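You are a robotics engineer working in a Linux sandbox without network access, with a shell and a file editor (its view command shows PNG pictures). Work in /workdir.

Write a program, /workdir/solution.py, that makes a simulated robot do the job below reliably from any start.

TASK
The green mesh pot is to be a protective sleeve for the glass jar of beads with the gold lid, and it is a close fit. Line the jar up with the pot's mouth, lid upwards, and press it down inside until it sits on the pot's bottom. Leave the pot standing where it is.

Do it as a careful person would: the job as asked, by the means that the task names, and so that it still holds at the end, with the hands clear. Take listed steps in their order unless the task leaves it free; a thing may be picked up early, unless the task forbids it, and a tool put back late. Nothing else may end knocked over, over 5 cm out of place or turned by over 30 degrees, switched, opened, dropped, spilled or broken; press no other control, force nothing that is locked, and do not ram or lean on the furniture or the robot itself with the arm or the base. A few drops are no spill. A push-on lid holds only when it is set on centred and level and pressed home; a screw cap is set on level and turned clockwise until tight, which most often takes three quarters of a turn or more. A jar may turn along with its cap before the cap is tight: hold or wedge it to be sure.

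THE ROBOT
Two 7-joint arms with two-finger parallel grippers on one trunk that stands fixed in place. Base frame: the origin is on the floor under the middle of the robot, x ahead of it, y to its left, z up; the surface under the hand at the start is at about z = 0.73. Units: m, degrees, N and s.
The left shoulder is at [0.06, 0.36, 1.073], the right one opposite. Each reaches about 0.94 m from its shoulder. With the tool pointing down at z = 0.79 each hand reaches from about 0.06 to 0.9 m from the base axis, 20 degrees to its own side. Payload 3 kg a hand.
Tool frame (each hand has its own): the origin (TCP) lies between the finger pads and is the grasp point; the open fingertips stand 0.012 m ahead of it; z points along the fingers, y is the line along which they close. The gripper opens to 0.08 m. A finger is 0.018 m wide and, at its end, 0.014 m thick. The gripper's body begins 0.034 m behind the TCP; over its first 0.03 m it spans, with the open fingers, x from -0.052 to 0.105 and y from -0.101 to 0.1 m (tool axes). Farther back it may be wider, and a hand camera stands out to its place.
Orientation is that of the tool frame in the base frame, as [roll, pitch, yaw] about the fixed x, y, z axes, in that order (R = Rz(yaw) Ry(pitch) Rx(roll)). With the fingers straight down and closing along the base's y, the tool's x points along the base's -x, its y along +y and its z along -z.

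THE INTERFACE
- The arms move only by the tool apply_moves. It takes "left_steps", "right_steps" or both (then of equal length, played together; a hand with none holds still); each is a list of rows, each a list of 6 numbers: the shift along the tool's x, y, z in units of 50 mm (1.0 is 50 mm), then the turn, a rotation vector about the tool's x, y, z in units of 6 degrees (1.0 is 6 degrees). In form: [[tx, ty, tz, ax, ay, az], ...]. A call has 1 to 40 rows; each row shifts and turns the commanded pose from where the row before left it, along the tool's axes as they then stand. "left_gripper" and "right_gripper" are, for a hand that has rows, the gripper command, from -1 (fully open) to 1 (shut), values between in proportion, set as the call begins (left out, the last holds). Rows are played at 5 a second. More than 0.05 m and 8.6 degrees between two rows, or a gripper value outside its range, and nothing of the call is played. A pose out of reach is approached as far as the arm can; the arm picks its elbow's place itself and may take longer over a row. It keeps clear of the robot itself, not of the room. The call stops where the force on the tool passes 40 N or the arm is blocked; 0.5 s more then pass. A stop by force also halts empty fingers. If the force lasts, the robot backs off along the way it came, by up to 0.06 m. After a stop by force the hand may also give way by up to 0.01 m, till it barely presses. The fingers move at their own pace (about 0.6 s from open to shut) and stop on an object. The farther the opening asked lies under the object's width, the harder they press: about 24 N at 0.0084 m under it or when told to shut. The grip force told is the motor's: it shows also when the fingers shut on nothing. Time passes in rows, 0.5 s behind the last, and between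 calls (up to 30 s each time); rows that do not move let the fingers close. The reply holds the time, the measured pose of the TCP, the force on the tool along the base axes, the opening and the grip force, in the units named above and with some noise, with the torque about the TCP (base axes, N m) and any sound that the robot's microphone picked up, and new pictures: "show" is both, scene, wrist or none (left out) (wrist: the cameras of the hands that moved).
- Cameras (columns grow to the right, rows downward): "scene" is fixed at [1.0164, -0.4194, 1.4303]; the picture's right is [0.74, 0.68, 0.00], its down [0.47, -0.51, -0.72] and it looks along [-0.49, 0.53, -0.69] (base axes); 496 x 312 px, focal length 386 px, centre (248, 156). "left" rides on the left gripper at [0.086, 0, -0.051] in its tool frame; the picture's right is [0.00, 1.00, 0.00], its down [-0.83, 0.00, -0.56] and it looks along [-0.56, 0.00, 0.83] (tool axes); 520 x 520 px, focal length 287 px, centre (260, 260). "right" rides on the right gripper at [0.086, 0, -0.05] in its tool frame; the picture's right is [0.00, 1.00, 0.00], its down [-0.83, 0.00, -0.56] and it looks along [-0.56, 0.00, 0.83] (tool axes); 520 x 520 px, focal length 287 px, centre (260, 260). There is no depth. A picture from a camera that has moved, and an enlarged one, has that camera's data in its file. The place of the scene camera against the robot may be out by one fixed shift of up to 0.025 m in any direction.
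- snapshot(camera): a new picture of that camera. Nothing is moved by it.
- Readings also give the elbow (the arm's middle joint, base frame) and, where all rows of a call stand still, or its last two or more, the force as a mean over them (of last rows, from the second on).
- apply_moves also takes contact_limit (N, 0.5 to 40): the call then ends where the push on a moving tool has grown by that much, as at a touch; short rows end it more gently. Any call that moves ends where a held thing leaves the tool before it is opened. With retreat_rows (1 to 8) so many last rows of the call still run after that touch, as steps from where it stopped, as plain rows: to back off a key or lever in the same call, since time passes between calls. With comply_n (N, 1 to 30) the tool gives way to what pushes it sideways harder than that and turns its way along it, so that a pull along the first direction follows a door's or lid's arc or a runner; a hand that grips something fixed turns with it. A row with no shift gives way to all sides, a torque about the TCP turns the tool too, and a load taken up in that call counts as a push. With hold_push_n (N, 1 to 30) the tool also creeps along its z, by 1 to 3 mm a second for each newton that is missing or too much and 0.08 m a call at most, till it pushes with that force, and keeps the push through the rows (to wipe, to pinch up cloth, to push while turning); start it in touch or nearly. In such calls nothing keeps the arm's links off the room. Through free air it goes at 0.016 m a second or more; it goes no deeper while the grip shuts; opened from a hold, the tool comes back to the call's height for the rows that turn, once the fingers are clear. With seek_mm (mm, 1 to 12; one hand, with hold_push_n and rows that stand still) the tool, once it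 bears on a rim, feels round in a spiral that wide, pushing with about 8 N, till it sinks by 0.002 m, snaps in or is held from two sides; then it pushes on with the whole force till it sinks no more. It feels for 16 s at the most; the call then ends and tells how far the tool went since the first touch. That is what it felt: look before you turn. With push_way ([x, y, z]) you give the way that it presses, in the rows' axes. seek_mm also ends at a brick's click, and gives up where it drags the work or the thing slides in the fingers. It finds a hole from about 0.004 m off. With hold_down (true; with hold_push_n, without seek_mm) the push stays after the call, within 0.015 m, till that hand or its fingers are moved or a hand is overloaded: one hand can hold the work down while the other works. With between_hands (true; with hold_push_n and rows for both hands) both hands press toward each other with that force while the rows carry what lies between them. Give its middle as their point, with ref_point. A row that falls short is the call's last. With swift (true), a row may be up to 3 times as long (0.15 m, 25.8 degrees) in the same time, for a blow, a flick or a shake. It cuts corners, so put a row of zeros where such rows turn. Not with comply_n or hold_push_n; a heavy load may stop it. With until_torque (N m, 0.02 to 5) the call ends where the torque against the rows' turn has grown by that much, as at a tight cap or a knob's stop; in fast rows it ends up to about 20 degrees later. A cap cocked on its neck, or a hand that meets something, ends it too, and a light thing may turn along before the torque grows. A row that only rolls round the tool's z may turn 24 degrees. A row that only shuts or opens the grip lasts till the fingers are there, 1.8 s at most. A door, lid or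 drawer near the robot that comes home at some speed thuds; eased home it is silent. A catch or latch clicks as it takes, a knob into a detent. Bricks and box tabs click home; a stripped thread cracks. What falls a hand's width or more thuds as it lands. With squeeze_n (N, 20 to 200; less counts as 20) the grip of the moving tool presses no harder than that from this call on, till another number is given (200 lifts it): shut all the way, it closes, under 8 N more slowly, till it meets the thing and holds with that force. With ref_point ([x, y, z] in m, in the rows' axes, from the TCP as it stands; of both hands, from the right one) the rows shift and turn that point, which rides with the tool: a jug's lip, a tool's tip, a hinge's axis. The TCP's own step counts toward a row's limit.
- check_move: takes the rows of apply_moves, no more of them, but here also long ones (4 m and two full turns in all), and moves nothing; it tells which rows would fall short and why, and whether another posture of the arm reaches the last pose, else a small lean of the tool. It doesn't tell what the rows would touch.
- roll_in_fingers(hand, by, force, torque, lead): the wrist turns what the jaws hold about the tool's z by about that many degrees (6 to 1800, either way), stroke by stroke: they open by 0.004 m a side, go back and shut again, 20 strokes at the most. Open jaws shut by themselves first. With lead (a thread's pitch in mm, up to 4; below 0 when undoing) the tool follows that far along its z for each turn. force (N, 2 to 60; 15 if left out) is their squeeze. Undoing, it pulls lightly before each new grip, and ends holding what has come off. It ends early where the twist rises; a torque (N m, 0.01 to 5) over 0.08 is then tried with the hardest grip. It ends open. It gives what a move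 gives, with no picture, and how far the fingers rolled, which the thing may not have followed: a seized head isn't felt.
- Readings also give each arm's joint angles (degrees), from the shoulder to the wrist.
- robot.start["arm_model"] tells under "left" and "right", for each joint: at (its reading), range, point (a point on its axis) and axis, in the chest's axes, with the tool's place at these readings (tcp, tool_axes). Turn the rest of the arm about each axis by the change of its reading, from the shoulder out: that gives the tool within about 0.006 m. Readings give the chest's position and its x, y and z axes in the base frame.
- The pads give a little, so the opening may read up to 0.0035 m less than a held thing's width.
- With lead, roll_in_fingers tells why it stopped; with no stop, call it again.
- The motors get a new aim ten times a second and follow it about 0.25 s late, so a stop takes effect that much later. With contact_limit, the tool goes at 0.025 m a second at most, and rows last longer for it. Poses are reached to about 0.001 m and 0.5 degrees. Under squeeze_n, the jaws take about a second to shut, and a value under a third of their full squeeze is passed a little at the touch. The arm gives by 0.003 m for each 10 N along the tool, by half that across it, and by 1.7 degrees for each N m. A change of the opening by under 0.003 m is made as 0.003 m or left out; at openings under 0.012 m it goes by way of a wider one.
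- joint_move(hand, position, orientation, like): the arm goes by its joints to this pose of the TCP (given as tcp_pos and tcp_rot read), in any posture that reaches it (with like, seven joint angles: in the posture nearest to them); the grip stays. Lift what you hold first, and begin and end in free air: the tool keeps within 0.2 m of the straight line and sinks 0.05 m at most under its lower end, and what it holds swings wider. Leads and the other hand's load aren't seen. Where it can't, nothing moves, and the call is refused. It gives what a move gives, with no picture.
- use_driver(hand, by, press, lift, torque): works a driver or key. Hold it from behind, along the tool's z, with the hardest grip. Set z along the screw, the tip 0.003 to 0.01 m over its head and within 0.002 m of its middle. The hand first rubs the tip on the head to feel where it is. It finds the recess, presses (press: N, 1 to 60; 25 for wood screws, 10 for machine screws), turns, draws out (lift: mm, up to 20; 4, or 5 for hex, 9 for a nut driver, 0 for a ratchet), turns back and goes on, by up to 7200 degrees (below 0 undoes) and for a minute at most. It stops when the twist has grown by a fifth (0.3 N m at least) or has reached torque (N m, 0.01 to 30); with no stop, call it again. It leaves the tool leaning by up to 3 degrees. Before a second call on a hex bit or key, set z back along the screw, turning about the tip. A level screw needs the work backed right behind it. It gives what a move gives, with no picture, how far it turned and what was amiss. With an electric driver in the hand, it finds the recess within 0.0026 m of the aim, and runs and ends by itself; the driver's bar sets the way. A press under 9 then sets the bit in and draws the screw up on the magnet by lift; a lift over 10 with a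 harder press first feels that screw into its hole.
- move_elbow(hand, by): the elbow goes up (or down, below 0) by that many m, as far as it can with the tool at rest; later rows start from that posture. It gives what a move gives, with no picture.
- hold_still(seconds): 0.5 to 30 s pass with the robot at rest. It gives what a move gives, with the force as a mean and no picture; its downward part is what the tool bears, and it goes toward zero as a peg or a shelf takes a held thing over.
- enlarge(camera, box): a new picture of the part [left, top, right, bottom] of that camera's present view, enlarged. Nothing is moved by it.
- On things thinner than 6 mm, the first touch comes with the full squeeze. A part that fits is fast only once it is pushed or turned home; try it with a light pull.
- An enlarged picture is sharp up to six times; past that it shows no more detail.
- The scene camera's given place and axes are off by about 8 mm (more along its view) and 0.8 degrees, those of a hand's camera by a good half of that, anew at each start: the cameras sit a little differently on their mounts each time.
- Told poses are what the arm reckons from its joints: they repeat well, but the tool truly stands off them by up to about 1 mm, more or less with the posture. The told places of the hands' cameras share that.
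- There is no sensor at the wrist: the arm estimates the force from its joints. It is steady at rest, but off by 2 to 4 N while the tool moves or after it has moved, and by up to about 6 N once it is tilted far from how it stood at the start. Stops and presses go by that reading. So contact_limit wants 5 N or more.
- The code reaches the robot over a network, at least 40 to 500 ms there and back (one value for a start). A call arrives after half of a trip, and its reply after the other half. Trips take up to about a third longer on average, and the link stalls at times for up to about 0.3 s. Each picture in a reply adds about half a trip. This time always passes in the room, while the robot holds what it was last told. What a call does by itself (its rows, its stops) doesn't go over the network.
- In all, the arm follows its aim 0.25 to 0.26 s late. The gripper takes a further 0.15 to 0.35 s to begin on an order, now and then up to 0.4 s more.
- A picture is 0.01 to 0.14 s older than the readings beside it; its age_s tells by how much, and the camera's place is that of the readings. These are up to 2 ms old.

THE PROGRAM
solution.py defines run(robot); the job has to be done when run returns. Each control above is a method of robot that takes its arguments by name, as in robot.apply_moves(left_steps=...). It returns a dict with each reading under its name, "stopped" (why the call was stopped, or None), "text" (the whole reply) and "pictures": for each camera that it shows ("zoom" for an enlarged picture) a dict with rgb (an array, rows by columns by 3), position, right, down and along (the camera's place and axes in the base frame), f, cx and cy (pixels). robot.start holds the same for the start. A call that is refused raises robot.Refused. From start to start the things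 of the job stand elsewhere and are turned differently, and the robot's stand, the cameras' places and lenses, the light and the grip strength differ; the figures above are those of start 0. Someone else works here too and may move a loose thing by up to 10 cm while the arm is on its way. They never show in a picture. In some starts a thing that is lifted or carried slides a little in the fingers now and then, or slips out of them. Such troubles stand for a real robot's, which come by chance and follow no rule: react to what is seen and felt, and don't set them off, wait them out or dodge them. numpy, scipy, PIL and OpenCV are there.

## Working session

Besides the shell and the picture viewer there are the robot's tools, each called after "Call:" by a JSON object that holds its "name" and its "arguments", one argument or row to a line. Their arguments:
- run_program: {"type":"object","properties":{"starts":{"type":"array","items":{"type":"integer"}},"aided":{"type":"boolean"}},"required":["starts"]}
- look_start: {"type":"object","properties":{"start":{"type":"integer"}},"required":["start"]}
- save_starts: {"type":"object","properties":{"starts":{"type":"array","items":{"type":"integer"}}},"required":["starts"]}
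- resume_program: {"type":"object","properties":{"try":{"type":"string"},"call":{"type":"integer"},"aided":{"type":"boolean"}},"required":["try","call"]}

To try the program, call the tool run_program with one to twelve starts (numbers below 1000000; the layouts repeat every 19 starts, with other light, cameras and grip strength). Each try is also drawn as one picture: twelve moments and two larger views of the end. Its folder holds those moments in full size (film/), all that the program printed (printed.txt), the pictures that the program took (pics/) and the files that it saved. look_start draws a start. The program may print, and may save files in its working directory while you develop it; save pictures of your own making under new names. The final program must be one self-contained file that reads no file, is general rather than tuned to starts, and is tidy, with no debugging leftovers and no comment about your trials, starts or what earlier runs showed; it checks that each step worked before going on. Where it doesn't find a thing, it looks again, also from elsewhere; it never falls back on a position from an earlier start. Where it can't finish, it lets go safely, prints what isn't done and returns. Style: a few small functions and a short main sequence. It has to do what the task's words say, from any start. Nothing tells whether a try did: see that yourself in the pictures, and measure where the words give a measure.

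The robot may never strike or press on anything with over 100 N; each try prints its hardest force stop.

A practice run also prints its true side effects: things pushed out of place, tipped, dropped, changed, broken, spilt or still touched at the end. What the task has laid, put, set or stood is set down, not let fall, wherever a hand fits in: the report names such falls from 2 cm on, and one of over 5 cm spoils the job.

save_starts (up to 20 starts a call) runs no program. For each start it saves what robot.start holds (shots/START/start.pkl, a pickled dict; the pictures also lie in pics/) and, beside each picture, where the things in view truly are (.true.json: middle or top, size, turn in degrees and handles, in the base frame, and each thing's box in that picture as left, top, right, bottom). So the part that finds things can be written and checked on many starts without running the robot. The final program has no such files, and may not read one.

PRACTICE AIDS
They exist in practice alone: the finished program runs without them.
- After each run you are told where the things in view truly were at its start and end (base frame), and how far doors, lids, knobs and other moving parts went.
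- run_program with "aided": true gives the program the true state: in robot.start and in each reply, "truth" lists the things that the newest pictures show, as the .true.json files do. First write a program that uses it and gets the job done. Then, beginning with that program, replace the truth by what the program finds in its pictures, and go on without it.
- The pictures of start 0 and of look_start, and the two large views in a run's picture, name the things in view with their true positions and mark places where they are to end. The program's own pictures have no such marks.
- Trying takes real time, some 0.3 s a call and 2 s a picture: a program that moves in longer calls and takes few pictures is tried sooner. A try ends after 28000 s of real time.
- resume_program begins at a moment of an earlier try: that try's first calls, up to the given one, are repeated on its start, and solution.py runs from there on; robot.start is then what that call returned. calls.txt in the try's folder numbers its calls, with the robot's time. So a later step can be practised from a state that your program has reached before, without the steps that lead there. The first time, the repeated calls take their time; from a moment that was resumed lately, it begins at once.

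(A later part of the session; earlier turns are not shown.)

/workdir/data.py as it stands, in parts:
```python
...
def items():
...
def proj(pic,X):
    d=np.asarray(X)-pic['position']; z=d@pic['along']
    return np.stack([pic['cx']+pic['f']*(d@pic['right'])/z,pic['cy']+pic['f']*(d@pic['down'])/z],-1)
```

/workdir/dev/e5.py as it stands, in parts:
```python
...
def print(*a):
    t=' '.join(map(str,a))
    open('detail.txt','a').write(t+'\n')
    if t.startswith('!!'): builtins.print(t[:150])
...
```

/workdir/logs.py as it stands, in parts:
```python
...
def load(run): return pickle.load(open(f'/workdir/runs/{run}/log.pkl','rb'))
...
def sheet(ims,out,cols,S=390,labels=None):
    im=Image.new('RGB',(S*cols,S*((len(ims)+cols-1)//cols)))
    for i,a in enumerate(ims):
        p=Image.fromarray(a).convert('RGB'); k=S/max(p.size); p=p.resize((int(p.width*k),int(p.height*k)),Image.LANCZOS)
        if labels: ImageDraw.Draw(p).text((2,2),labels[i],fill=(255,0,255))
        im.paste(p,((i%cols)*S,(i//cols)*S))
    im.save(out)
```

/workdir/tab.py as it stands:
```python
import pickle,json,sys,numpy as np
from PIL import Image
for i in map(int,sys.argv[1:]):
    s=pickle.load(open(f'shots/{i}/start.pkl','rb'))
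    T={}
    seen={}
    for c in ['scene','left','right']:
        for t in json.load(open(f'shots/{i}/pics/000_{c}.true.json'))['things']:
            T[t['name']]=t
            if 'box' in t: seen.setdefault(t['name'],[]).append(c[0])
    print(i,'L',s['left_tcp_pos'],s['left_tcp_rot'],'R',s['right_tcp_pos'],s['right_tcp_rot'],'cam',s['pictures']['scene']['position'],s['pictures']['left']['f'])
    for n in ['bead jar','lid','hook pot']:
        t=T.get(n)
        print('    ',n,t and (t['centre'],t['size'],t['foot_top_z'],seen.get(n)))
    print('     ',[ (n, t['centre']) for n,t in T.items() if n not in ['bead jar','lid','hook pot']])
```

```bash
cd /workdir && cat dev/vis.py && cat ev2.py && cat ev1.py && cat data.py && cat logs.py && cat truth.py
```

```text
import cv2
import numpy as np
from scipy.ndimage import map_coordinates
from scipy.optimize import least_squares

TABLE_Z = 0.73
LID_R, JAR_R, JAR_H = 0.0267, 0.032, 0.096
POT_R, POT_H = 0.040, 0.098
UP = np.array([0.0, 0.0, 1.0])
PM=[0.04,0.002,0.04,0.002]
CELL = 0.002
GRID = np.stack(np.meshgrid(np.arange(0.3, 1.1, CELL), np.arange(-0.55, 0.55, CELL), [0.0],
                            indexing="ij"), -1)[:, :, 0]
ANGLES = np.radians(np.arange(0, 360, 4))
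SPOKES = np.stack([np.cos(ANGLES), np.sin(ANGLES), 0 * ANGLES], 1)


def project(pic, points):
    d = points - pic["position"]
    depth = np.maximum(d @ pic["along"], 1e-3)
    return np.stack([pic["cx"] - 0.5 + pic["f"] * (d @ pic["right"]) / depth,
                     pic["cy"] - 0.5 + pic["f"] * (d @ pic["down"]) / depth], -1)


def colours(pic):
    """Log brightness, redness and yellowness per pixel; the hues are relative to the wooden table."""
    r, g, b = np.log(cv2.GaussianBlur(pic["rgb"].astype(np.float32), (0, 0), 0.7) + 8).transpose(2, 0, 1)
    red, yellow = r - g, g - b
    wood = (red > 0.14) & (yellow > 0.25)
    if wood.any():
        red, yellow = red - np.median(red[wood]), yellow - np.median(yellow[wood])
    return g, red, yellow


def goldness(pic):
    light, red, yellow = colours(pic)
    gold = np.exp(-((red + 0.17) / 0.085) ** 4 - ((yellow - 0.06) / 0.2) ** 4)
    glare = 0.7 * (pic["rgb"][..., :2].min(2) > 0.93 * pic["rgb"].max()) * (red < -0.14)
    return np.maximum(gold, glare).astype(np.float32)


def greenness(pic):
    light, red, yellow = colours(pic)
    return (np.clip((-0.3 - red) / 0.2, 0, 1) * np.clip((yellow + 0.45) / 0.1, 0, 1)).astype(np.float32)


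def ring_mean(pic, image, z, inner, outer):
    """Mean of the image over a level ring at height z, for every place of GRID as its centre."""
    uv = project(pic, GRID + z * UP).astype(np.float32)
    top_view = cv2.remap(image, uv[..., 0], uv[..., 1], cv2.INTER_LINEAR)
    steps = np.arange(-30, 31) * CELL
    radius = np.hypot(*np.meshgrid(steps, steps))
    ring = ((radius >= inner) & (radius <= outer)).astype(np.float32)
    return cv2.filter2D(top_view, -1, ring / ring.sum())


def peaks(score, least, most=3):
    found = []
    while len(found) < most and score.max() > least:
        place = GRID[np.unravel_index(score.argmax(), score.shape)]
        found.append(place)
        score = np.where(np.linalg.norm(GRID - place, axis=2) < 0.02, 0, score)
    return found


def fit_outline(pic, channels, outline, guess, signed, widths=(0.006, 0.003, 0.0015)):
    """Fit outline(params, grow) to the picture's edges. Returns params and the share of it that is seen."""
    params = np.array(guess, float)
    for width in widths:
        uv = project(pic, outline(params, 0.0))
        outward = (project(pic, outline(params, 0.001)) - uv) / 0.001
        tangent = project(pic, outline(params, 0.0, 0.01)) - uv
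        normal = tangent[:, ::-1] * [1, -1] / np.linalg.norm(tangent, axis=1, keepdims=True)
        normal *= np.sign(np.sum(normal * outward, 1))[:, None]
        reach = max(2.0, width * np.linalg.norm(outward, axis=1).max())
        offsets = np.linspace(-reach, reach, 41)
        at = uv[:, None] + normal[:, None] * offsets[:, None]
        step = [[map_coordinates(c, (at + s * normal[:, None]).T[::-1], order=1, cval=np.nan).T for s in (-0.8, 0.8)] for c in channels]
        drop = np.nan_to_num(np.array([a - b for a, b in step]))
        edge = drop[0] if signed else np.linalg.norm(drop, axis=0)
        best = (edge * np.exp(-0.7 * (offsets / reach) ** 2)).argmax(1)
        rows = np.arange(len(uv))
        seen = (edge[rows, best] > 1) & (best > 0) & (best < len(offsets) - 1)
        if seen.sum() < 12:
            return params, 0.0
        hit = at[rows, best]
        miss = lambda p: np.sum((project(pic, outline(p, 0.0)) - hit) * normal, 1)[seen]
        params = least_squares(miss, params, loss="cauchy", f_scale=max(0.5, reach / 6), x_scale=0.001).x
    return params, np.sum(np.abs(miss(params)) < 0.9) / len(uv)


def spokes(turn):
    return np.stack([np.cos(ANGLES + turn), np.sin(ANGLES + turn), 0 * ANGLES], 1)


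def fit_lid(pic, guess):
    light, red, yellow = colours(pic)
    outline = lambda c, grow, turn=0.0: c + (LID_R + grow) * spokes(turn)
    return fit_outline(pic, [light / 0.15, red / 0.025, yellow / 0.1], outline, guess, False)


def fit_pot(pic, guess):
    rgb = cv2.GaussianBlur(pic["rgb"].astype(np.float32), (0, 0), 0.7)
    facing = spokes(0.0) @ (pic["position"] - guess) > POT_R
    drop = np.where(facing, POT_H - PM[3], PM[1])[:, None] * UP
    rad = np.where(facing, PM[2], PM[0])[:, None]
    outline = lambda c, grow, turn=0.0: c + (rad + grow) * spokes(turn) - drop
    near_green = cv2.dilate(greenness(pic), np.ones((5, 5))) > 0.5
    return fit_outline(pic, [np.where(near_green, (rgb[..., 1] - rgb[..., 0]) / 6, np.nan)], outline, guess, True)


def lid_candidates(pic, z=TABLE_Z + JAR_H):
    gold = goldness(pic)
    score = ring_mean(pic, gold, z, 0, 0.025) - ring_mean(pic, gold, z, 0.029, 0.037)
    return [fit_lid(pic, p + z * UP) for p in peaks(score, 0.25)], score


def pot_candidates(pic):
    green, z = greenness(pic), TABLE_Z + POT_H
    score = (ring_mean(pic, green, z - 0.002, 0.0355, 0.040) - ring_mean(pic, green, z, 0.043, 0.048)
             + ring_mean(pic, green, TABLE_Z, 0.03, 0.039) - ring_mean(pic, green, TABLE_Z, 0.043, 0.048))
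    return [fit_pot(pic, p + z * UP) for p in peaks(score, 0.4, 2)], score
import sys,glob; sys.path.insert(0,'dev')
import logs
from vis import *
np.set_printoptions(precision=1,suppress=True,linewidth=200,sign=' ',floatmode='fixed')
def calib(obs,z,sd_along):
    A=[np.c_[np.zeros((3,2)),np.eye(3)]/0.005];b=[np.zeros(3)]
    for X,e in obs:
        d=X-e['pic']['position']; d/=np.linalg.norm(d)
        W=(np.eye(3)-np.outer(d,d))/0.0004+np.outer(d,d)/sd_along
        A.append(W@np.c_[np.eye(3)[:,:2],-e['R']]); b.append(W@(X-z*UP))
    A=np.vstack(A);b=np.concatenate(b)
    x=np.linalg.lstsq(A,b,rcond=None)[0]
    return x[2:],np.r_[x[:2],z],np.abs(A@x-b)[3:].max()
def onplane(X,e,dl,z):
    c=e['pic']['position']+e['R']@dl; d=X-e['pic']['position']
    return c+d*(z-c[2])/d[2]
for f in sorted(glob.glob('runs/00[89]*/log.pkl')):
    L=logs.load(f.split('/')[1]); G={}
    for e in L: G.setdefault(e['tag'],e)
    J=np.array(logs.th(G['jar'],'bead jar')['centre']); J[2]=0.826
    P=np.array(logs.th(G['pot'],'hook pot')['centre']); P[2]=0.828
    fl=lambda t:(fit_lid(G[t]['pic'],fit_lid(G[t]['pic'],J)[0])[0],G[t]); fp=lambda t:(fit_pot(G[t]['pic'],fit_pot(G[t]['pic'],P)[0])[0],G[t])
    pots=[fp('pot'),fp('pot90')]; lids=[fl('jar90'),fl('jar'),fl('jarlow')]
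    print(f.split('/')[1],'lean %.0f'%np.degrees(np.arccos(-G['pot']['R'][2,2])))
    hp=fit_pot(G['heldpot']['pic'],pots[0][0])
    for nm,(dl,X,r) in dict(pot=calib(pots,0.828,0.0008),lid=calib(lids,0.826,0.003),lid2=calib(lids[:2],0.826,0.002)).items():
        print('  %-5s d'%nm,dl*1000,'res %.1f'%r,'lid err',(onplane(*lids[2],dl,0.826)-J)[:2]*1000,'pot err',(onplane(*pots[0],dl,0.828)-P)[:2]*1000,'lid dz',np.array([(X+e['R']@dl)[2]-0.826 for X,e in lids])*1000,'heldpot',(hp[0]+G['heldpot']['R']@dl-P)*1000,round(hp[1],2))
import sys,time; sys.path.insert(0,'dev')
from data import *
from vis import *
np.set_printoptions(precision=1,suppress=True,linewidth=200)
which=sys.argv[1]
res=[];t0=time.time()
for e in items():
    if e['jar'] is None or e['pot'] is None: continue
    pic=e['pic']
    if which=='lid':
        if e['tag'] in('held','heldpot','in','atjar'): continue
        tr=e['jar']+[0,0,0.0495]; c,sc=lid_candidates(pic)
    else:
        if e['tag'] in('heldpot','in'): continue
        tr=e['pot']+[0,0,0.049]; c,sc=pot_candidates(pic)
    uv=proj(pic,tr); vis=25<uv[0]<495 and 25<uv[1]<330
    good=[(p,q) for p,q in c if np.linalg.norm((p-tr)[:2])<0.02]; bad=[(p,q) for p,q in c if np.linalg.norm((p-tr)[:2])>=0.02]
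    g=max(good,key=lambda x:x[1]) if good else None
    res.append((e['tag'],vis,g and g[0]-tr,g and g[1],sc.max()))
    if vis and (not g or g[1]<0.6 or abs(g[0][2]-tr[2])>0.015): print('WEAK',e['name'],e['tag'],uv,g and ((g[0]-tr)*1000,round(g[1],2)),round(sc.max(),2))
    for p,q in bad:
        if q>0.35: print('  false',e['name'],p*1000,round(q,2))
for tag in sorted({r[0] for r in res}):
    R=[r for r in res if r[0]==tag and r[1] and r[3]]
    if R: E=np.array([r[2] for r in R])*1000; print(tag,len(R),'mean',E.mean(0),'sd',E.std(0),'q min/med %.2f %.2f'%(min(r[3] for r in R),np.median([r[3] for r in R])),'score min %.2f'%min(r[4] for r in R))
print(time.time()-t0,len(res))
import glob,os,numpy as np
import truth, logs
def items():
    out=[]
    for d in sorted(glob.glob('/workdir/shots/*'),key=lambda s:int(s.split('/')[-1])):
        i=int(d.split('/')[-1]); s,T=truth.load(i)
        for c in ('left','right'):
            out.append(dict(name=f'shot{i}{c[0]}',tag='start',pic=s['pictures'][c],jar=np.array(T['bead jar']['centre']),pot=np.array(T['hook pot']['centre']),tilt=0))
    for f in sorted(glob.glob('/workdir/runs/*/log.pkl')):
        r=f.split('/')[-2]
        if r.startswith('004') and r[-1] in '038' or r=='004_start4': continue
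        L=logs.load(r); pot=None; jar=None
        for k,e in enumerate(L):
            if not e.get('truth'): continue
            j,p=logs.th(e,'bead jar'),logs.th(e,'hook pot')
            if p: pot=np.array(p['centre'])
            if j: jar=np.array(j['centre'])
            if e['cam']=='scene': continue
            out.append(dict(name=f'{r}_{k}',run=r,tag=e['tag'],pic=e['pic'],jar=jar,pot=pot,p=e['p'],R=e['R'],tilt=j and j['tilt']))
    return out
def proj(pic,X):
    d=np.asarray(X)-pic['position']; z=d@pic['along']
    return np.stack([pic['cx']+pic['f']*(d@pic['right'])/z,pic['cy']+pic['f']*(d@pic['down'])/z],-1)
import pickle,glob,numpy as np
from PIL import Image, ImageDraw
def load(run): return pickle.load(open(f'/workdir/runs/{run}/log.pkl','rb'))
def th(e,name):
    for t in e['truth'] or []:
        if t['name']==name: return t
def sheet(ims,out,cols,S=390,labels=None):
    im=Image.new('RGB',(S*cols,S*((len(ims)+cols-1)//cols)))
    for i,a in enumerate(ims):
        p=Image.fromarray(a).convert('RGB'); k=S/max(p.size); p=p.resize((int(p.width*k),int(p.height*k)),Image.LANCZOS)
        if labels: ImageDraw.Draw(p).text((2,2),labels[i],fill=(255,0,255))
        im.paste(p,((i%cols)*S,(i//cols)*S))
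    im.save(out)
import pickle,json,numpy as np
def load(i):
    s=pickle.load(open(f'/workdir/shots/{i}/start.pkl','rb'))
    T={}
    for c in ['scene','left','right']:
        for t in json.load(open(f'/workdir/shots/{i}/pics/000_{c}.true.json'))['things']:
            T[t['name']]=t
    return s,T
```

View /workdir/start0/pics/000_scene.png

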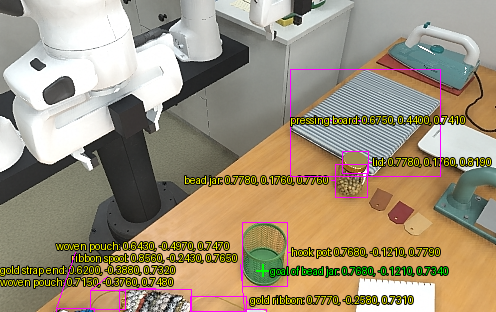

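```bash
cd /workdir && python -c "
import logs
for r in ['009_start13']:
    L=logs.load(r)
    logs.sheet([e['pic']['rgb'] for e in L],'pics/s13.png',4,390,[e['tag'] for e in L])
"; cat runs/009_start13/detail.txt; python tab.py 2>/dev/null | head -30
```

```text
right 20
pot t 16.8 [0.5273, -0.1961, 0.93] [-179.8, -20.1, 19.4] F [-1.0, 0.7, 0.9] T [-0.08, -0.01, -0.01] w 0.0799 0.0 stop None
pot90 t 20.9 [0.5283, -0.1952, 0.93] [-160.1, -0.4, -71.0] F [0.4, 0.7, -1.0] T [-0.02, 0.11, -0.06] w 0.0799 0.1 stop None
jar90 t 24.3 [0.787, -0.0198, 0.9307] [-159.8, 0.0, -65.1] F [0.6, 0.7, -0.4] T [-0.1, 0.03, -0.08] w 0.0799 0.1 stop None
jar t 28.3 [0.7883, -0.0197, 0.9309] [-179.9, -19.6, 25.2] F [0.2, 1.6, -0.9] T [-0.16, 0.02, -0.16] w 0.0799 0.1 stop None
jarlow t 30.4 [0.806, -0.0116, 0.8738] [179.9, -20.1, 25.3] F [-0.2, 0.2, -0.1] T [0.09, -0.02, -0.12] w 0.0799 0.1 stop None
jarlow t 32.0 [0.8068, -0.0103, 0.8742] [179.9, -20.1, 24.8] F [-0.3, 0.4, -0.7] T [0.0, -0.02, -0.07] w 0.0799 0.0 stop None
at jar t 33.3 [0.8215, -0.0042, 0.8263] [-180.0, -19.8, 25.3] F [-0.2, -0.1, 0.3] T [-0.09, 0.04, -0.01] w 0.0799 0.0 stop None
shut t 34.9 [0.8216, -0.0043, 0.826] [-180.0, -19.8, 25.3] F [1.0, 0.1, -1.0] T [-0.02, 0.15, -0.08] w 0.0528 39.6 stop None
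   jar rel held [ 0.0004  0.0003 -0.049 ] tilt 0 w 0.0528
lift t 37.0 [0.8225, -0.0046, 0.9439] [-179.9, -19.9, 24.7] F [1.0, -0.2, -2.4] T [0.06, 0.16, -0.16] w 0.0528 39.8 stop None
   jar rel held [ 0.0005  0.0006 -0.0499] tilt 1 w 0.0528
over pot t 40.8 [0.5628, -0.1843, 0.9431] [-179.7, -20.2, 19.7] F [0.9, 1.6, -3.6] T [0.02, 0.14, -0.12] w 0.0528 40.0 stop None
   jar rel heldpot [ 0.0002  0.0003 -0.0501] tilt 1 w 0.0528
down t 46.5 [0.5641, -0.1828, 0.8424] [179.8, -20.1, 19.4] F [-0.2, 1.2, -0.2] T [-0.14, 0.02, -0.11] w 0.0528 40.0 stop stopped in row 20 (right hand): the force on the tool changed by as much as was asked; the commanded pose now lies on the row's line, as far along as the tool got
   jar rel in [ 0.0009 -0.0002 -0.0494] tilt 0 w 0.0528
!! off 0 dir 180.0 z 0.8424 pot shift [1. 0.] F [-0.2, 1.2, -0.2]
open t 47.8 [0.5641, -0.1828, 0.8426] [179.9, -20.1, 19.3] F [0.9, -0.4, 2.8] T [-0.05, 0.1, -0.09] w 0.0674 0.1 stop None
```

View /workdir/pics/s13.png

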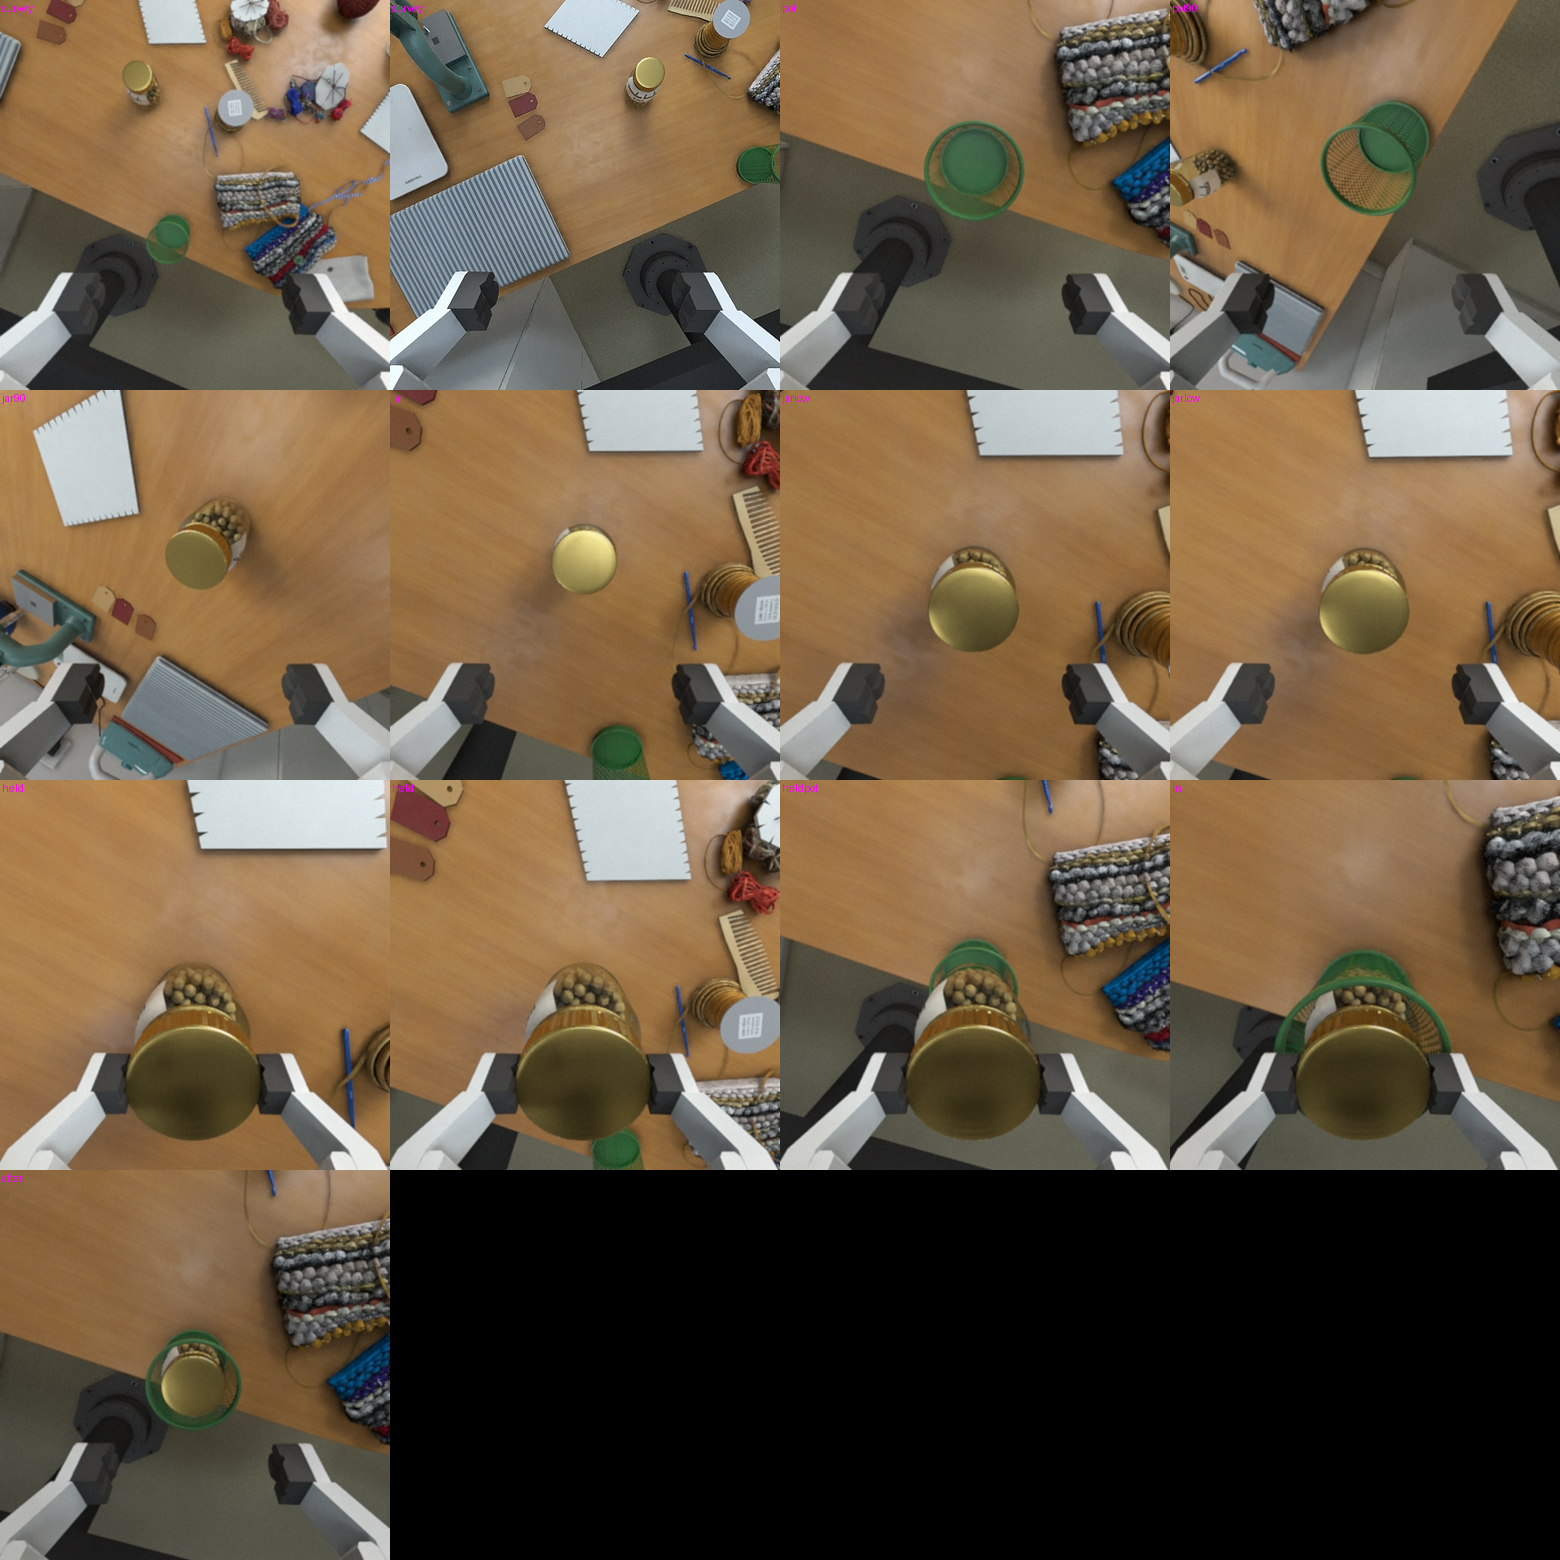

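```bash
cd /workdir && python -c "
import pickle
s=pickle.load(open('shots/3/start.pkl','rb')); print([k for k in s]); print(s['chest position'] if 'chest position' in s else None); print({k:type(v) for k,v in s['pictures']['left'].items()})
import truth
for i in range(19):
    s,T=truth.load(i); print(i,s['left_tcp_pos'],s['left_tcp_rot'],s['right_tcp_pos'],s['right_tcp_rot'],s.get('chest position'),T['bead jar']['centre'][:2],T['hook pot']['centre'][:2])
"; python ev2.py | grep -v ' pot \| lid2 ' | cut -c1-200; python -c "import scipy,cv2,numpy;print(scipy.__version__,cv2.__version__,numpy.__version__)"
```

```text
['stopped', 'text', 'time_s', 'left_tcp_pos', 'left_tcp_rot', 'left_wrist_force', 'left_torque', 'left_grip_width', 'left_gripper_force', 'left_joint angles', 'left_elbow', 'right_tcp_pos', 'right_tcp_rot', 'right_wrist_force', 'right_torque', 'right_grip_width', 'right_gripper_force', 'right_joint angles', 'right_elbow', 'chest position', 'chest axes', 'pictures', 'arm_model']
[0.0, -0.0001, 1.0729]
{'position': <class 'numpy.ndarray'>, 'right': <class 'numpy.ndarray'>, 'down': <class 'numpy.ndarray'>, 'along': <class 'numpy.ndarray'>, 'f': <class 'float'>, 'cx': <class 'float'>, 'cy': <class 'float'>, 'age_s': <class 'float'>, 'rgb': <class 'numpy.ndarray'>}
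0 [0.5269, 0.2138, 1.042] [179.9, -0.1, 179.8] [0.6357, -0.2686, 1.0932] [-180.0, 0.0, -180.0] [-0.0, 0.0002, 1.0729] [0.778, 0.176] [0.768, -0.121]
1 [0.5852, 0.1751, 1.0725] [-180.0, 0.0, -180.0] [0.6076, -0.3082, 1.0254] [-180.0, 0.0, 180.0] [0.0, -0.0001, 1.0731] [0.548, -0.128] [0.65, -0.026]
2 [0.556, 0.2341, 1.0129] [-180.0, 0.0, 180.0] [0.5465, -0.2492, 1.0955] [-180.0, 0.1, 180.0] [-0.0001, 0.0001, 1.0731] [0.749, 0.053] [0.796, -0.071]
3 [0.5021, 0.2089, 1.0702] [180.0, 0.0, 180.0] [0.6139, -0.3228, 1.0823] [180.0, 0.0, 179.8] [0.0, -0.0001, 1.0729] [0.901, 0.029] [0.686, -0.092]
4 [0.617, 0.2804, 1.109] [-180.0, 0.0, 180.0] [0.594, -0.2693, 1.0565] [180.0, 0.0, 180.0] [-0.0001, 0.0001, 1.0731] [0.692, 0.177] [0.598, -0.082]
5 [0.5842, 0.3184, 1.0279] [-180.0, 0.0, 180.0] [0.5396, -0.2383, 1.0991] [-180.0, -0.2, -179.8] [0.0001, 0.0, 1.0731] [0.557, 0.069] [0.764, -0.055]
6 [0.59, 0.2953, 1.0034] [-180.0, 0.0, -180.0] [0.537, -0.2302, 1.0534] [-180.0, 0.0, 180.0] [0.0001, -0.0, 1.0731] [0.69, 0.04] [0.637, -0.064]
7 [0.5478, 0.2592, 1.0257] [180.0, 0.0, -180.0] [0.5359, -0.2049, 1.0388] [-180.0, 0.0, 180.0] [0.0002, -0.0001, 1.0731] [0.718, 0.098] [0.598, -0.057]
8 [0.5513, 0.2903, 1.0881] [-179.9, 0.0, -179.9] [0.542, -0.1204, 1.0869] [180.0, 0.0, -180.0] [-0.0001, 0.0001, 1.073] [0.897, 0.155] [0.646, 0.095]
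9 [0.6449, 0.228, 1.0938] [180.0, 0.0, -180.0] [0.4834, -0.1921, 1.0925] [-180.0, 0.0, -179.9] [0.0001, -0.0001, 1.0731] [0.587, -0.054] [0.704, -0.039]
10 [0.4952, 0.1893, 1.0977] [-179.9, 0.1, -180.0] [0.5076, -0.2268, 1.1026] [-180.0, 0.1, 179.9] [0.0, 0.0, 1.073] [0.565, 0.023] [0.718, 0.035]
11 [0.5133, 0.1489, 1.0807] [180.0, 0.0, -180.0] [0.5024, -0.2626, 1.0997] [-180.0, -0.1, 179.9] [-0.0001, -0.0001, 1.0731] [0.773, -0.073] [0.527, -0.028]
12 [0.5407, 0.2179, 1.0779] [-180.0, 0.0, 180.0] [0.4946, -0.3425, 1.0145] [-179.8, 0.0, -179.8] [-0.0, -0.0, 1.0729] [0.722, -0.107] [0.589, -0.043]
13 [0.6567, 0.16, 1.0781] [180.0, 0.0, 180.0] [0.4842, -0.3269, 1.039] [-180.0, 0.0, 180.0] [0.0, 0.0, 1.073] [0.822, -0.004] [0.563, -0.183]
14 [0.5383, 0.2486, 1.0179] [-180.0, 0.1, -179.9] [0.5026, -0.2361, 1.0985] [180.0, 0.0, -180.0] [0.0001, -0.0002, 1.073] [0.805, 0.145] [0.843, -0.101]
15 [0.4624, 0.2756, 1.1077] [180.0, 0.0, -180.0] [0.6151, -0.1706, 1.0093] [180.0, 0.0, 179.9] [-0.0002, -0.0001, 1.073] [0.789, 0.144] [0.665, 0.151]
16 [0.5133, 0.0889, 1.0018] [180.0, 0.0, 180.0] [0.447, -0.2812, 1.0356] [179.7, -0.1, 179.8] [-0.0, 0.0002, 1.073] [0.703, -0.042] [0.629, -0.195]
17 [0.6142, 0.295, 1.0706] [-180.0, 0.0, 180.0] [0.4794, -0.2457, 1.0528] [180.0, 0.0, 180.0] [-0.0001, -0.0001, 1.0727] [0.836, 0.091] [0.669, -0.096]
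18 [0.6526, 0.2087, 1.0926] [-180.0, 0.0, 180.0] [0.4954, -0.3302, 1.075] [180.0, 0.0, -180.0] [0.0002, -0.0001, 1.073] [0.712, -0.004] [0.674, -0.135]
008_start16 lean 0
009_start12 lean 0
009_start13 lean 20
009_start15 lean 0
009_start17 lean 10
009_start18 lean 0
009_start19 lean 25
009_start22 lean 45
1.16.1 4.12.0 2.3.5
```

```bash
cd /workdir && cat > dev/main.py <<'EOF'
"""Put the glass jar with the gold lid into the green mesh pot and press it down to the pot's bottom."""
import cv2
import numpy as np
from scipy.ndimage import map_coordinates
from scipy.optimize import least_squares
from scipy.spatial.transform import Rotation

TABLE_Z = 0.73
LID_RADIUS, JAR_HEIGHT = 0.0267, 0.096
POT_RADIUS, POT_HEIGHT, POT_FLOOR = 0.0402, 0.098, 0.004
LID_Z, RIM_Z = TABLE_Z + JAR_HEIGHT, TABLE_Z + POT_HEIGHT
CARRY_Z = RIM_Z + JAR_HEIGHT + 0.02
FINGERTIP, FINGER_WIDTH = 0.012, 0.018
OPEN, AJAR, SHUT = -1, -0.7, 1
EASY_LEAN = 20
ATTEMPTS = 10

# Poses of the left hand as position, heading and lean; the right hand's are their mirror images.
LOOKOUTS = [((0.65, 0.20, 1.15), -25, 30), ((0.72, 0.16, 1.08), -20, 35), ((0.58, 0.24, 1.10), -35, 20)]
PARKED = ((0.55, 0.42, 1.15), 0, 20)

UP = np.array([0.0, 0.0, 1.0])
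CELL = 0.002
GRID = np.stack(np.meshgrid(np.arange(0.3, 1.1, CELL), np.arange(-0.55, 0.55, CELL), [0.0],
                            indexing="ij"), -1)[:, :, 0]


class Setback(Exception):
    """A step did not work out; the job has to be taken up again from a fresh look."""


def at_height(place, z):
    return np.array([place[0], place[1], z])


def apart(a, b):
    """Distance over the table."""
    return np.linalg.norm((a - b)[..., :2], axis=-1)


def spokes(turn=0.0):
    angles = np.radians(np.arange(0, 360, 4)) + turn
    return np.stack([np.cos(angles), np.sin(angles), 0 * angles], 1)


# ---------------------------------------------------------------- seeing

class View:
    """A hand camera's picture, split into brightness and two hues relative to the wooden table."""

    def __init__(self, picture, tool_axes, mount_error):
        self.picture, self.tool_axes = picture, tool_axes
        self.eye = picture["position"] + tool_axes @ mount_error
        self.rgb = cv2.GaussianBlur(picture["rgb"].astype(np.float32), (0, 0), 0.7)
        r, g, b = np.log(self.rgb + 8).transpose(2, 0, 1)
        self.light, self.red, self.yellow = g, r - g, g - b
        wood = (self.red > 0.14) & (self.yellow > 0.25)
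        if wood.any():
            self.red -= np.median(self.red[wood])
            self.yellow -= np.median(self.yellow[wood])
        gold = np.exp(-((self.red + 0.17) / 0.085) ** 4 - ((self.yellow - 0.06) / 0.2) ** 4)
        glare = (self.rgb[..., :2].min(2) > 0.93 * self.rgb.max()) & (self.red < -0.14)
        self.gold = np.maximum(gold, 0.7 * glare)
        self.green = np.clip((-0.3 - self.red) / 0.2, 0, 1) * np.clip((self.yellow + 0.45) / 0.1, 0, 1)

    def project(self, points):
        picture, rays = self.picture, points - self.eye
        scale = picture["f"] / np.maximum(rays @ picture["along"], 1e-3)
        return np.stack([picture["cx"] - 0.5 + scale * (rays @ picture["right"]),
                         picture["cy"] - 0.5 + scale * (rays @ picture["down"])], -1)

    def slide(self, point, z):
        """Where the line of sight through the point passes height z."""
        return self.eye + (point - self.eye) * (z - self.eye[2]) / (point[2] - self.eye[2])

    def ring_mean(self, image, z, inner, outer):
        """Mean of the image over a level ring at height z, for every place of GRID as its centre."""
        pixels = self.project(GRID + z * UP).astype(np.float32)
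        top_view = cv2.remap(image.astype(np.float32), pixels[..., 0], pixels[..., 1], cv2.INTER_LINEAR)
        steps = np.arange(-30, 31) * CELL
        radius = np.hypot(*np.meshgrid(steps, steps))
        ring = ((radius >= inner) & (radius <= outer)).astype(np.float32)
        return cv2.filter2D(top_view, -1, ring / ring.sum())


def peaks(score, least):
    """The best few places of GRID that score at least this much."""
    for _ in range(3):
        if score.max() < least:
            return
        place = GRID[np.unravel_index(score.argmax(), score.shape)]
        yield place
        score = np.where(apart(GRID, place) < 0.02, 0, score)


def edge_near(view, edge_strength, outline, centre, width):
    """The strongest edge across each point of the outline: its pixel, its normal, and whether there is one."""
    pixels = view.project(outline(centre))
    outward = view.project(outline(centre, grow=width)) - pixels
    tangent = view.project(outline(centre, turn=0.01)) - pixels
    normal = tangent[:, ::-1] * [1, -1] / np.linalg.norm(tangent, axis=1, keepdims=True)
    normal *= np.sign(np.sum(normal * outward, 1))[:, None]
    reach = max(2.0, np.linalg.norm(outward, axis=1).max())
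    offsets = np.linspace(-1, 1, 41)
    probes = pixels[:, None] + normal[:, None] * reach * offsets[:, None]

    def drop(image):
        inside, outside = (map_coordinates(image, (probes + step * normal[:, None]).T[::-1], order=1, cval=np.nan).T
                           for step in (-0.8, 0.8))
        return np.nan_to_num(inside - outside)

    strength = edge_strength(drop)
    best = (strength * np.exp(-0.7 * offsets ** 2)).argmax(1)
    rows = np.arange(len(pixels))
    found = (strength[rows, best] > 1) & (np.abs(offsets[best]) < 1)
    return probes[rows, best], normal, found, reach


def fit_outline(view, edge_strength, outline, centre):
    """Move the outline onto the picture's edges. Gives its centre and the share of it that is seen."""
    for width in (0.006, 0.003, 0.0015):
        edge, normal, found, reach = edge_near(view, edge_strength, outline, centre, width)
        if found.sum() < 12:
            return centre, 0.0

        def misses(trial):
            return np.sum((view.project(outline(trial)) - edge) * normal, 1)[found]

        centre = least_squares(misses, centre, loss="cauchy", f_scale=max(0.5, reach / 6), x_scale=0.001).x
    return centre, np.sum(np.abs(misses(centre)) < 0.9) / len(found)


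def fit_lid(view, guess):
    """The centre of the lid's top, from its round edge."""
    def outline(centre, grow=0.0, turn=0.0):
        return centre + (LID_RADIUS + grow) * spokes(turn)

    def edge_strength(drop):
        return np.linalg.norm([drop(view.light) / 0.15, drop(view.red) / 0.025, drop(view.yellow) / 0.1], axis=0)

    return fit_outline(view, edge_strength, outline, guess)


def fit_pot(view, guess):
    """The centre of the pot's mouth, from its silhouette: the foot toward the camera, elsewhere the rim."""
    foot = spokes() @ (view.eye - guess) > POT_RADIUS
    near_green = cv2.dilate(view.green, np.ones((5, 5))) > 0.5
    contrast = np.where(near_green, view.rgb[..., 1] - view.rgb[..., 0], np.nan)

    def outline(centre, grow=0.0, turn=0.0):
        return centre + (POT_RADIUS + grow) * spokes(turn) - np.outer(foot, POT_HEIGHT * UP)

    return fit_outline(view, lambda drop: drop(contrast) / 6, outline, guess)


def find_lid(view):
    """The lid of the jar standing on the table, or None."""
    score = view.ring_mean(view.gold, LID_Z, 0, 0.025) - view.ring_mean(view.gold, LID_Z, 0.029, 0.037)
    for place in peaks(score, 0.45):
        centre, seen = fit_lid(view, at_height(place, LID_Z))
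        if seen > 0.7 and abs(centre[2] - LID_Z) < 0.03:
            return centre
    return None


def find_pot(view):
    """The mouth of the pot standing on the table, or None."""
    score = sum(view.ring_mean(view.green, z, inner, 0.04) - view.ring_mean(view.green, z, 0.043, 0.048)
                for z, inner in ((RIM_Z, 0.0355), (TABLE_Z, 0.03)))
    for place in peaks(score, 0.4):
        centre, seen = fit_pot(view, at_height(place, RIM_Z))
        if seen > 0.5 and abs(centre[2] - RIM_Z) < 0.03:
            return view.slide(centre, RIM_Z)
    return None


def lid_shows_in(view, pot):
    gold = view.ring_mean(view.gold, LID_Z + POT_FLOOR, 0, 0.022)
    return gold[apart(GRID, pot) < 0.008].max() > 0.6
EOF
cat > ev5.py <<'EOF'
import sys,time; sys.path.insert(0,'dev')
from data import *
from main import *
np.set_printoptions(precision=1,suppress=True,linewidth=200)
res={};t0=time.time()
for e in items():
    if e['jar'] is None or e['pot'] is None: continue
    pic=e['pic']; v=View(pic,np.eye(3),np.zeros(3)); tag=e['tag']
    J=e['jar']+[0,0,0.0495]; P=e['pot']+[0,0,0.049]
    vis=lambda X:(lambda uv:25<uv[0]<495 and 25<uv[1]<330)(proj(pic,X))
    if tag in('held','heldpot','in','atjar'):
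        c,q=fit_lid(v,e['p']); res.setdefault('heldlid '+tag,[]).append(np.r_[(c-J)*1000,q*100])
        if tag=='heldpot':
            c,q=fit_pot(v,P); res.setdefault('heldpot',[]).append(np.r_[(c-P)*1000,q*100])
        continue
    l=find_lid(v); p=find_pot(v)
    if l is None and vis(J): print('lid missed',e['name'],tag)
    if l is not None:
        if apart(v.slide(l,LID_Z),J)>0.025: print('lid false',e['name'],tag,l,J)
        else: res.setdefault('lid '+tag,[]).append(np.r_[(v.slide(l,LID_Z)-J)[:2]*1000,(l-J)[2]*1000])
    if p is None and vis(P): print('pot missed',e['name'],tag)
    if p is not None:
        if apart(p,P)>0.025: print('pot false',e['name'],tag,p,P)
        else:
            res.setdefault('pot '+tag,[]).append((p-P)*1000)
            gold = v.ring_mean(v.gold, LID_Z + POT_FLOOR, 0, 0.022)
            res.setdefault('gold in pot %s'%(apart(J,P)<0.01),[]).append([100*gold[apart(GRID, p) < 0.008].max()])
for k in sorted(res):
    E=np.array(res[k]); print(k,len(E),'mean',E.mean(0),'sd',E.std(0),'min',E.min(0),'max',E.max(0))
print(time.time()-t0)
EOF
python ev5.py
```

```text
lid missed 002_start1_9 after
lid missed 002_start1_10 after
lid missed 005_start0_11 after
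lid missed 005_start5_11 after
lid false 005_start6_0 survey [ 0.6 -0.1  0.9] [0.7 0.  0.8]
lid missed 005_start6_11 after
lid missed 005_start7_11 after
lid missed 005_start8_11 after
lid missed 009_start15_20 after
lid missed 009_start17_12 after
lid missed 009_start18_2 pot
pot missed 009_start18_4 jar90
lid missed 009_start18_12 after
gold in pot False 112 mean [15.1] sd [17.5] min [0.] max [85.2]
gold in pot True 23 mean [85.8] sd [28.] min [21.3] max [99.8]
heldlid atjar 12 mean [ 1.8  1.7  2.5 62.9] sd [ 2.5  3.3  4.2 28.1] min [-4.3 -2.5 -6.2 13.3] max [ 5.   8.   8.3 88.9]
heldlid held 47 mean [ 2.2  0.5 11.6 55.9] sd [ 4.8  3.  27.8 23.8] min [-16.2  -8.1  -6.3  13.3] max [ 13.7   6.8 122.8  84.4]
heldlid heldpot 20 mean [15.5 -0.1 20.5 50.8] sd [38.   3.6 38.6 26.1] min [-1.6 -6.7 -6.7 16.7] max [150.    6.2 114.4  85.6]
heldlid in 18 mean [ 2.5 -0.7  3.1 61.8] sd [ 3.8  2.8  6.  21.9] min [-1.6 -6.3 -7.  13.3] max [13.4  3.4 14.  88.9]
heldpot 20 mean [ 0.6  0.   2.2 56.8] sd [ 3.5  4.   5.1 20.6] min [-8.7 -9.7 -7.6 21.1] max [  6.    6.7   9.9 100. ]
lid after 8 mean [-1.7  0.9  5. ] sd [2.2 5.  4. ] min [-4.4 -5.6 -0.4] max [ 2.1 11.2 10.5]
lid jar 34 mean [0.8 1.1 0.3] sd [3.5 4.  5.3] min [-5.6 -9.1 -9.4] max [7.5 9.6 8.9]
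lid jar90 8 mean [ 0.5 -0.2  2.3] sd [4.3 1.9 2.9] min [-7.8 -4.3 -2.7] max [8.6 2.6 6.2]
lid jarlow 18 mean [ 0.6 -1.9  2.2] sd [2.  3.8 3.3] min [-2.3 -9.7 -3.1] max [4.  2.3 7.4]
lid pot 6 mean [-0.8  1.3  2. ] sd [6.1 3.4 4.2] min [-9.7 -3.6 -4.9] max [9.8 5.2 9.3]
lid pot90 3 mean [-3.   0.2  1. ] sd [3.1 1.1 2.4] min [-7.4 -1.1 -1.7] max [-0.7  1.5  4.1]
lid rolled 4 mean [0.8 3.1 1.1] sd [3.  6.5 4.8] min [-3.6 -7.7 -6.4] max [5.  9.4 6.8]
lid start 28 mean [0.4 0.2 4.1] sd [6.1 5.3 7.3] min [-15.8 -10.6 -19.8] max [12.6 10.1 15.6]
lid survey 25 mean [ 1.9 -1.3  4.1] sd [5.6 6.2 7.3] min [-16.9 -10.   -7.2] max [14.5 14.8 20.7]
pot after 19 mean [ 1.1 -0.4 -0. ] sd [3.3 4.  0. ] min [-4.3 -9.8 -0. ] max [ 6.4  8.2 -0. ]
pot jar 12 mean [-0.2 -1.4 -0. ] sd [4.8 4.6 0. ] min [ -7.4 -11.8  -0. ] max [12.1  6.8 -0. ]
pot jar90 4 mean [ 3.6 -4.4 -0. ] sd [4.5 6.2 0. ] min [ -0.2 -15.   -0. ] max [11.2  0.7 -0. ]
pot jarlow 10 mean [ 2.4 -2.2 -0. ] sd [3.1 6.3 0. ] min [ -3.  -13.8  -0. ] max [ 5.8  5.3 -0. ]
pot pot 21 mean [ 0.6 -0.  -0. ] sd [3.5 4.  0. ] min [-6.2 -9.7 -0. ] max [ 6.1  8.4 -0. ]
pot pot90 8 mean [ 0.4 -0.6 -0. ] sd [4.1 2.6 0. ] min [-8.4 -4.9 -0. ] max [ 7.4  3.6 -0. ]
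pot rolled 3 mean [-4.9  4.3 -0. ] sd [3.4 0.6 0. ] min [-7.4  3.8 -0. ] max [-0.1  5.1 -0. ]
pot start 30 mean [ 1.7  0.2 -0. ] sd [4.5 4.7 0. ] min [-10.2  -8.3  -0. ] max [14. 10. -0.]
pot survey 24 mean [ 1.4 -0.7 -0. ] sd [4.7 5.9 0. ] min [ -8.9 -11.2  -0. ] max [15.4 11.7  0. ]
pot try 4 mean [-2.5  1.2 -0. ] sd [0.4 0.4 0. ] min [-2.9  0.5 -0. ] max [-2.1  1.5 -0. ]
122.38532018661499
```

```bash
cd /workdir && cat > ev6.py <<'EOF'
import sys,time; sys.path.insert(0,'dev')
from data import *
from main import *
import logs
np.set_printoptions(precision=3,suppress=True,linewidth=200)
ims=[];lab=[]
for e in items():
    if e['jar'] is None or e['pot'] is None: continue
    pic=e['pic']; tag=e['tag']
    if tag in('held','heldpot','in','atjar','start'): continue
    v=View(pic,np.eye(3),np.zeros(3))
    J=e['jar']+[0,0,0.0495]; P=e['pot']+[0,0,0.049]
    gold = v.ring_mean(v.gold, LID_Z + POT_FLOOR, 0, 0.022); g=gold[apart(GRID,P)<0.008].max()
    inn=apart(J,P)<0.01
    if (inn and g<0.8) or (not inn and g>0.5) or e['name'] in('005_start6_0','009_start18_2'):
        print(e['name'],tag,inn,g); ims+= [pic['rgb'],(v.gold*255).astype(np.uint8)]; lab+=[e['name']+' '+tag,'%.2f'%g]
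logs.sheet(ims[:24],'pics/g.png',6,260,lab)
EOF
python ev6.py
```

```text
005_start4_2 pot False 0.53245527
005_start6_0 survey False 0.68356526
005_start6_2 pot False 0.5070331
008_start16_11 try True 0.23133278
008_start16_12 try True 0.21854617
008_start16_13 try True 0.26977128
008_start16_14 try True 0.31556663
009_start15_2 pot False 0.63986206
009_start15_4 jar90 False 0.58886963
009_start15_5 jar False 0.7744083
009_start18_2 pot False 0.58878154
```

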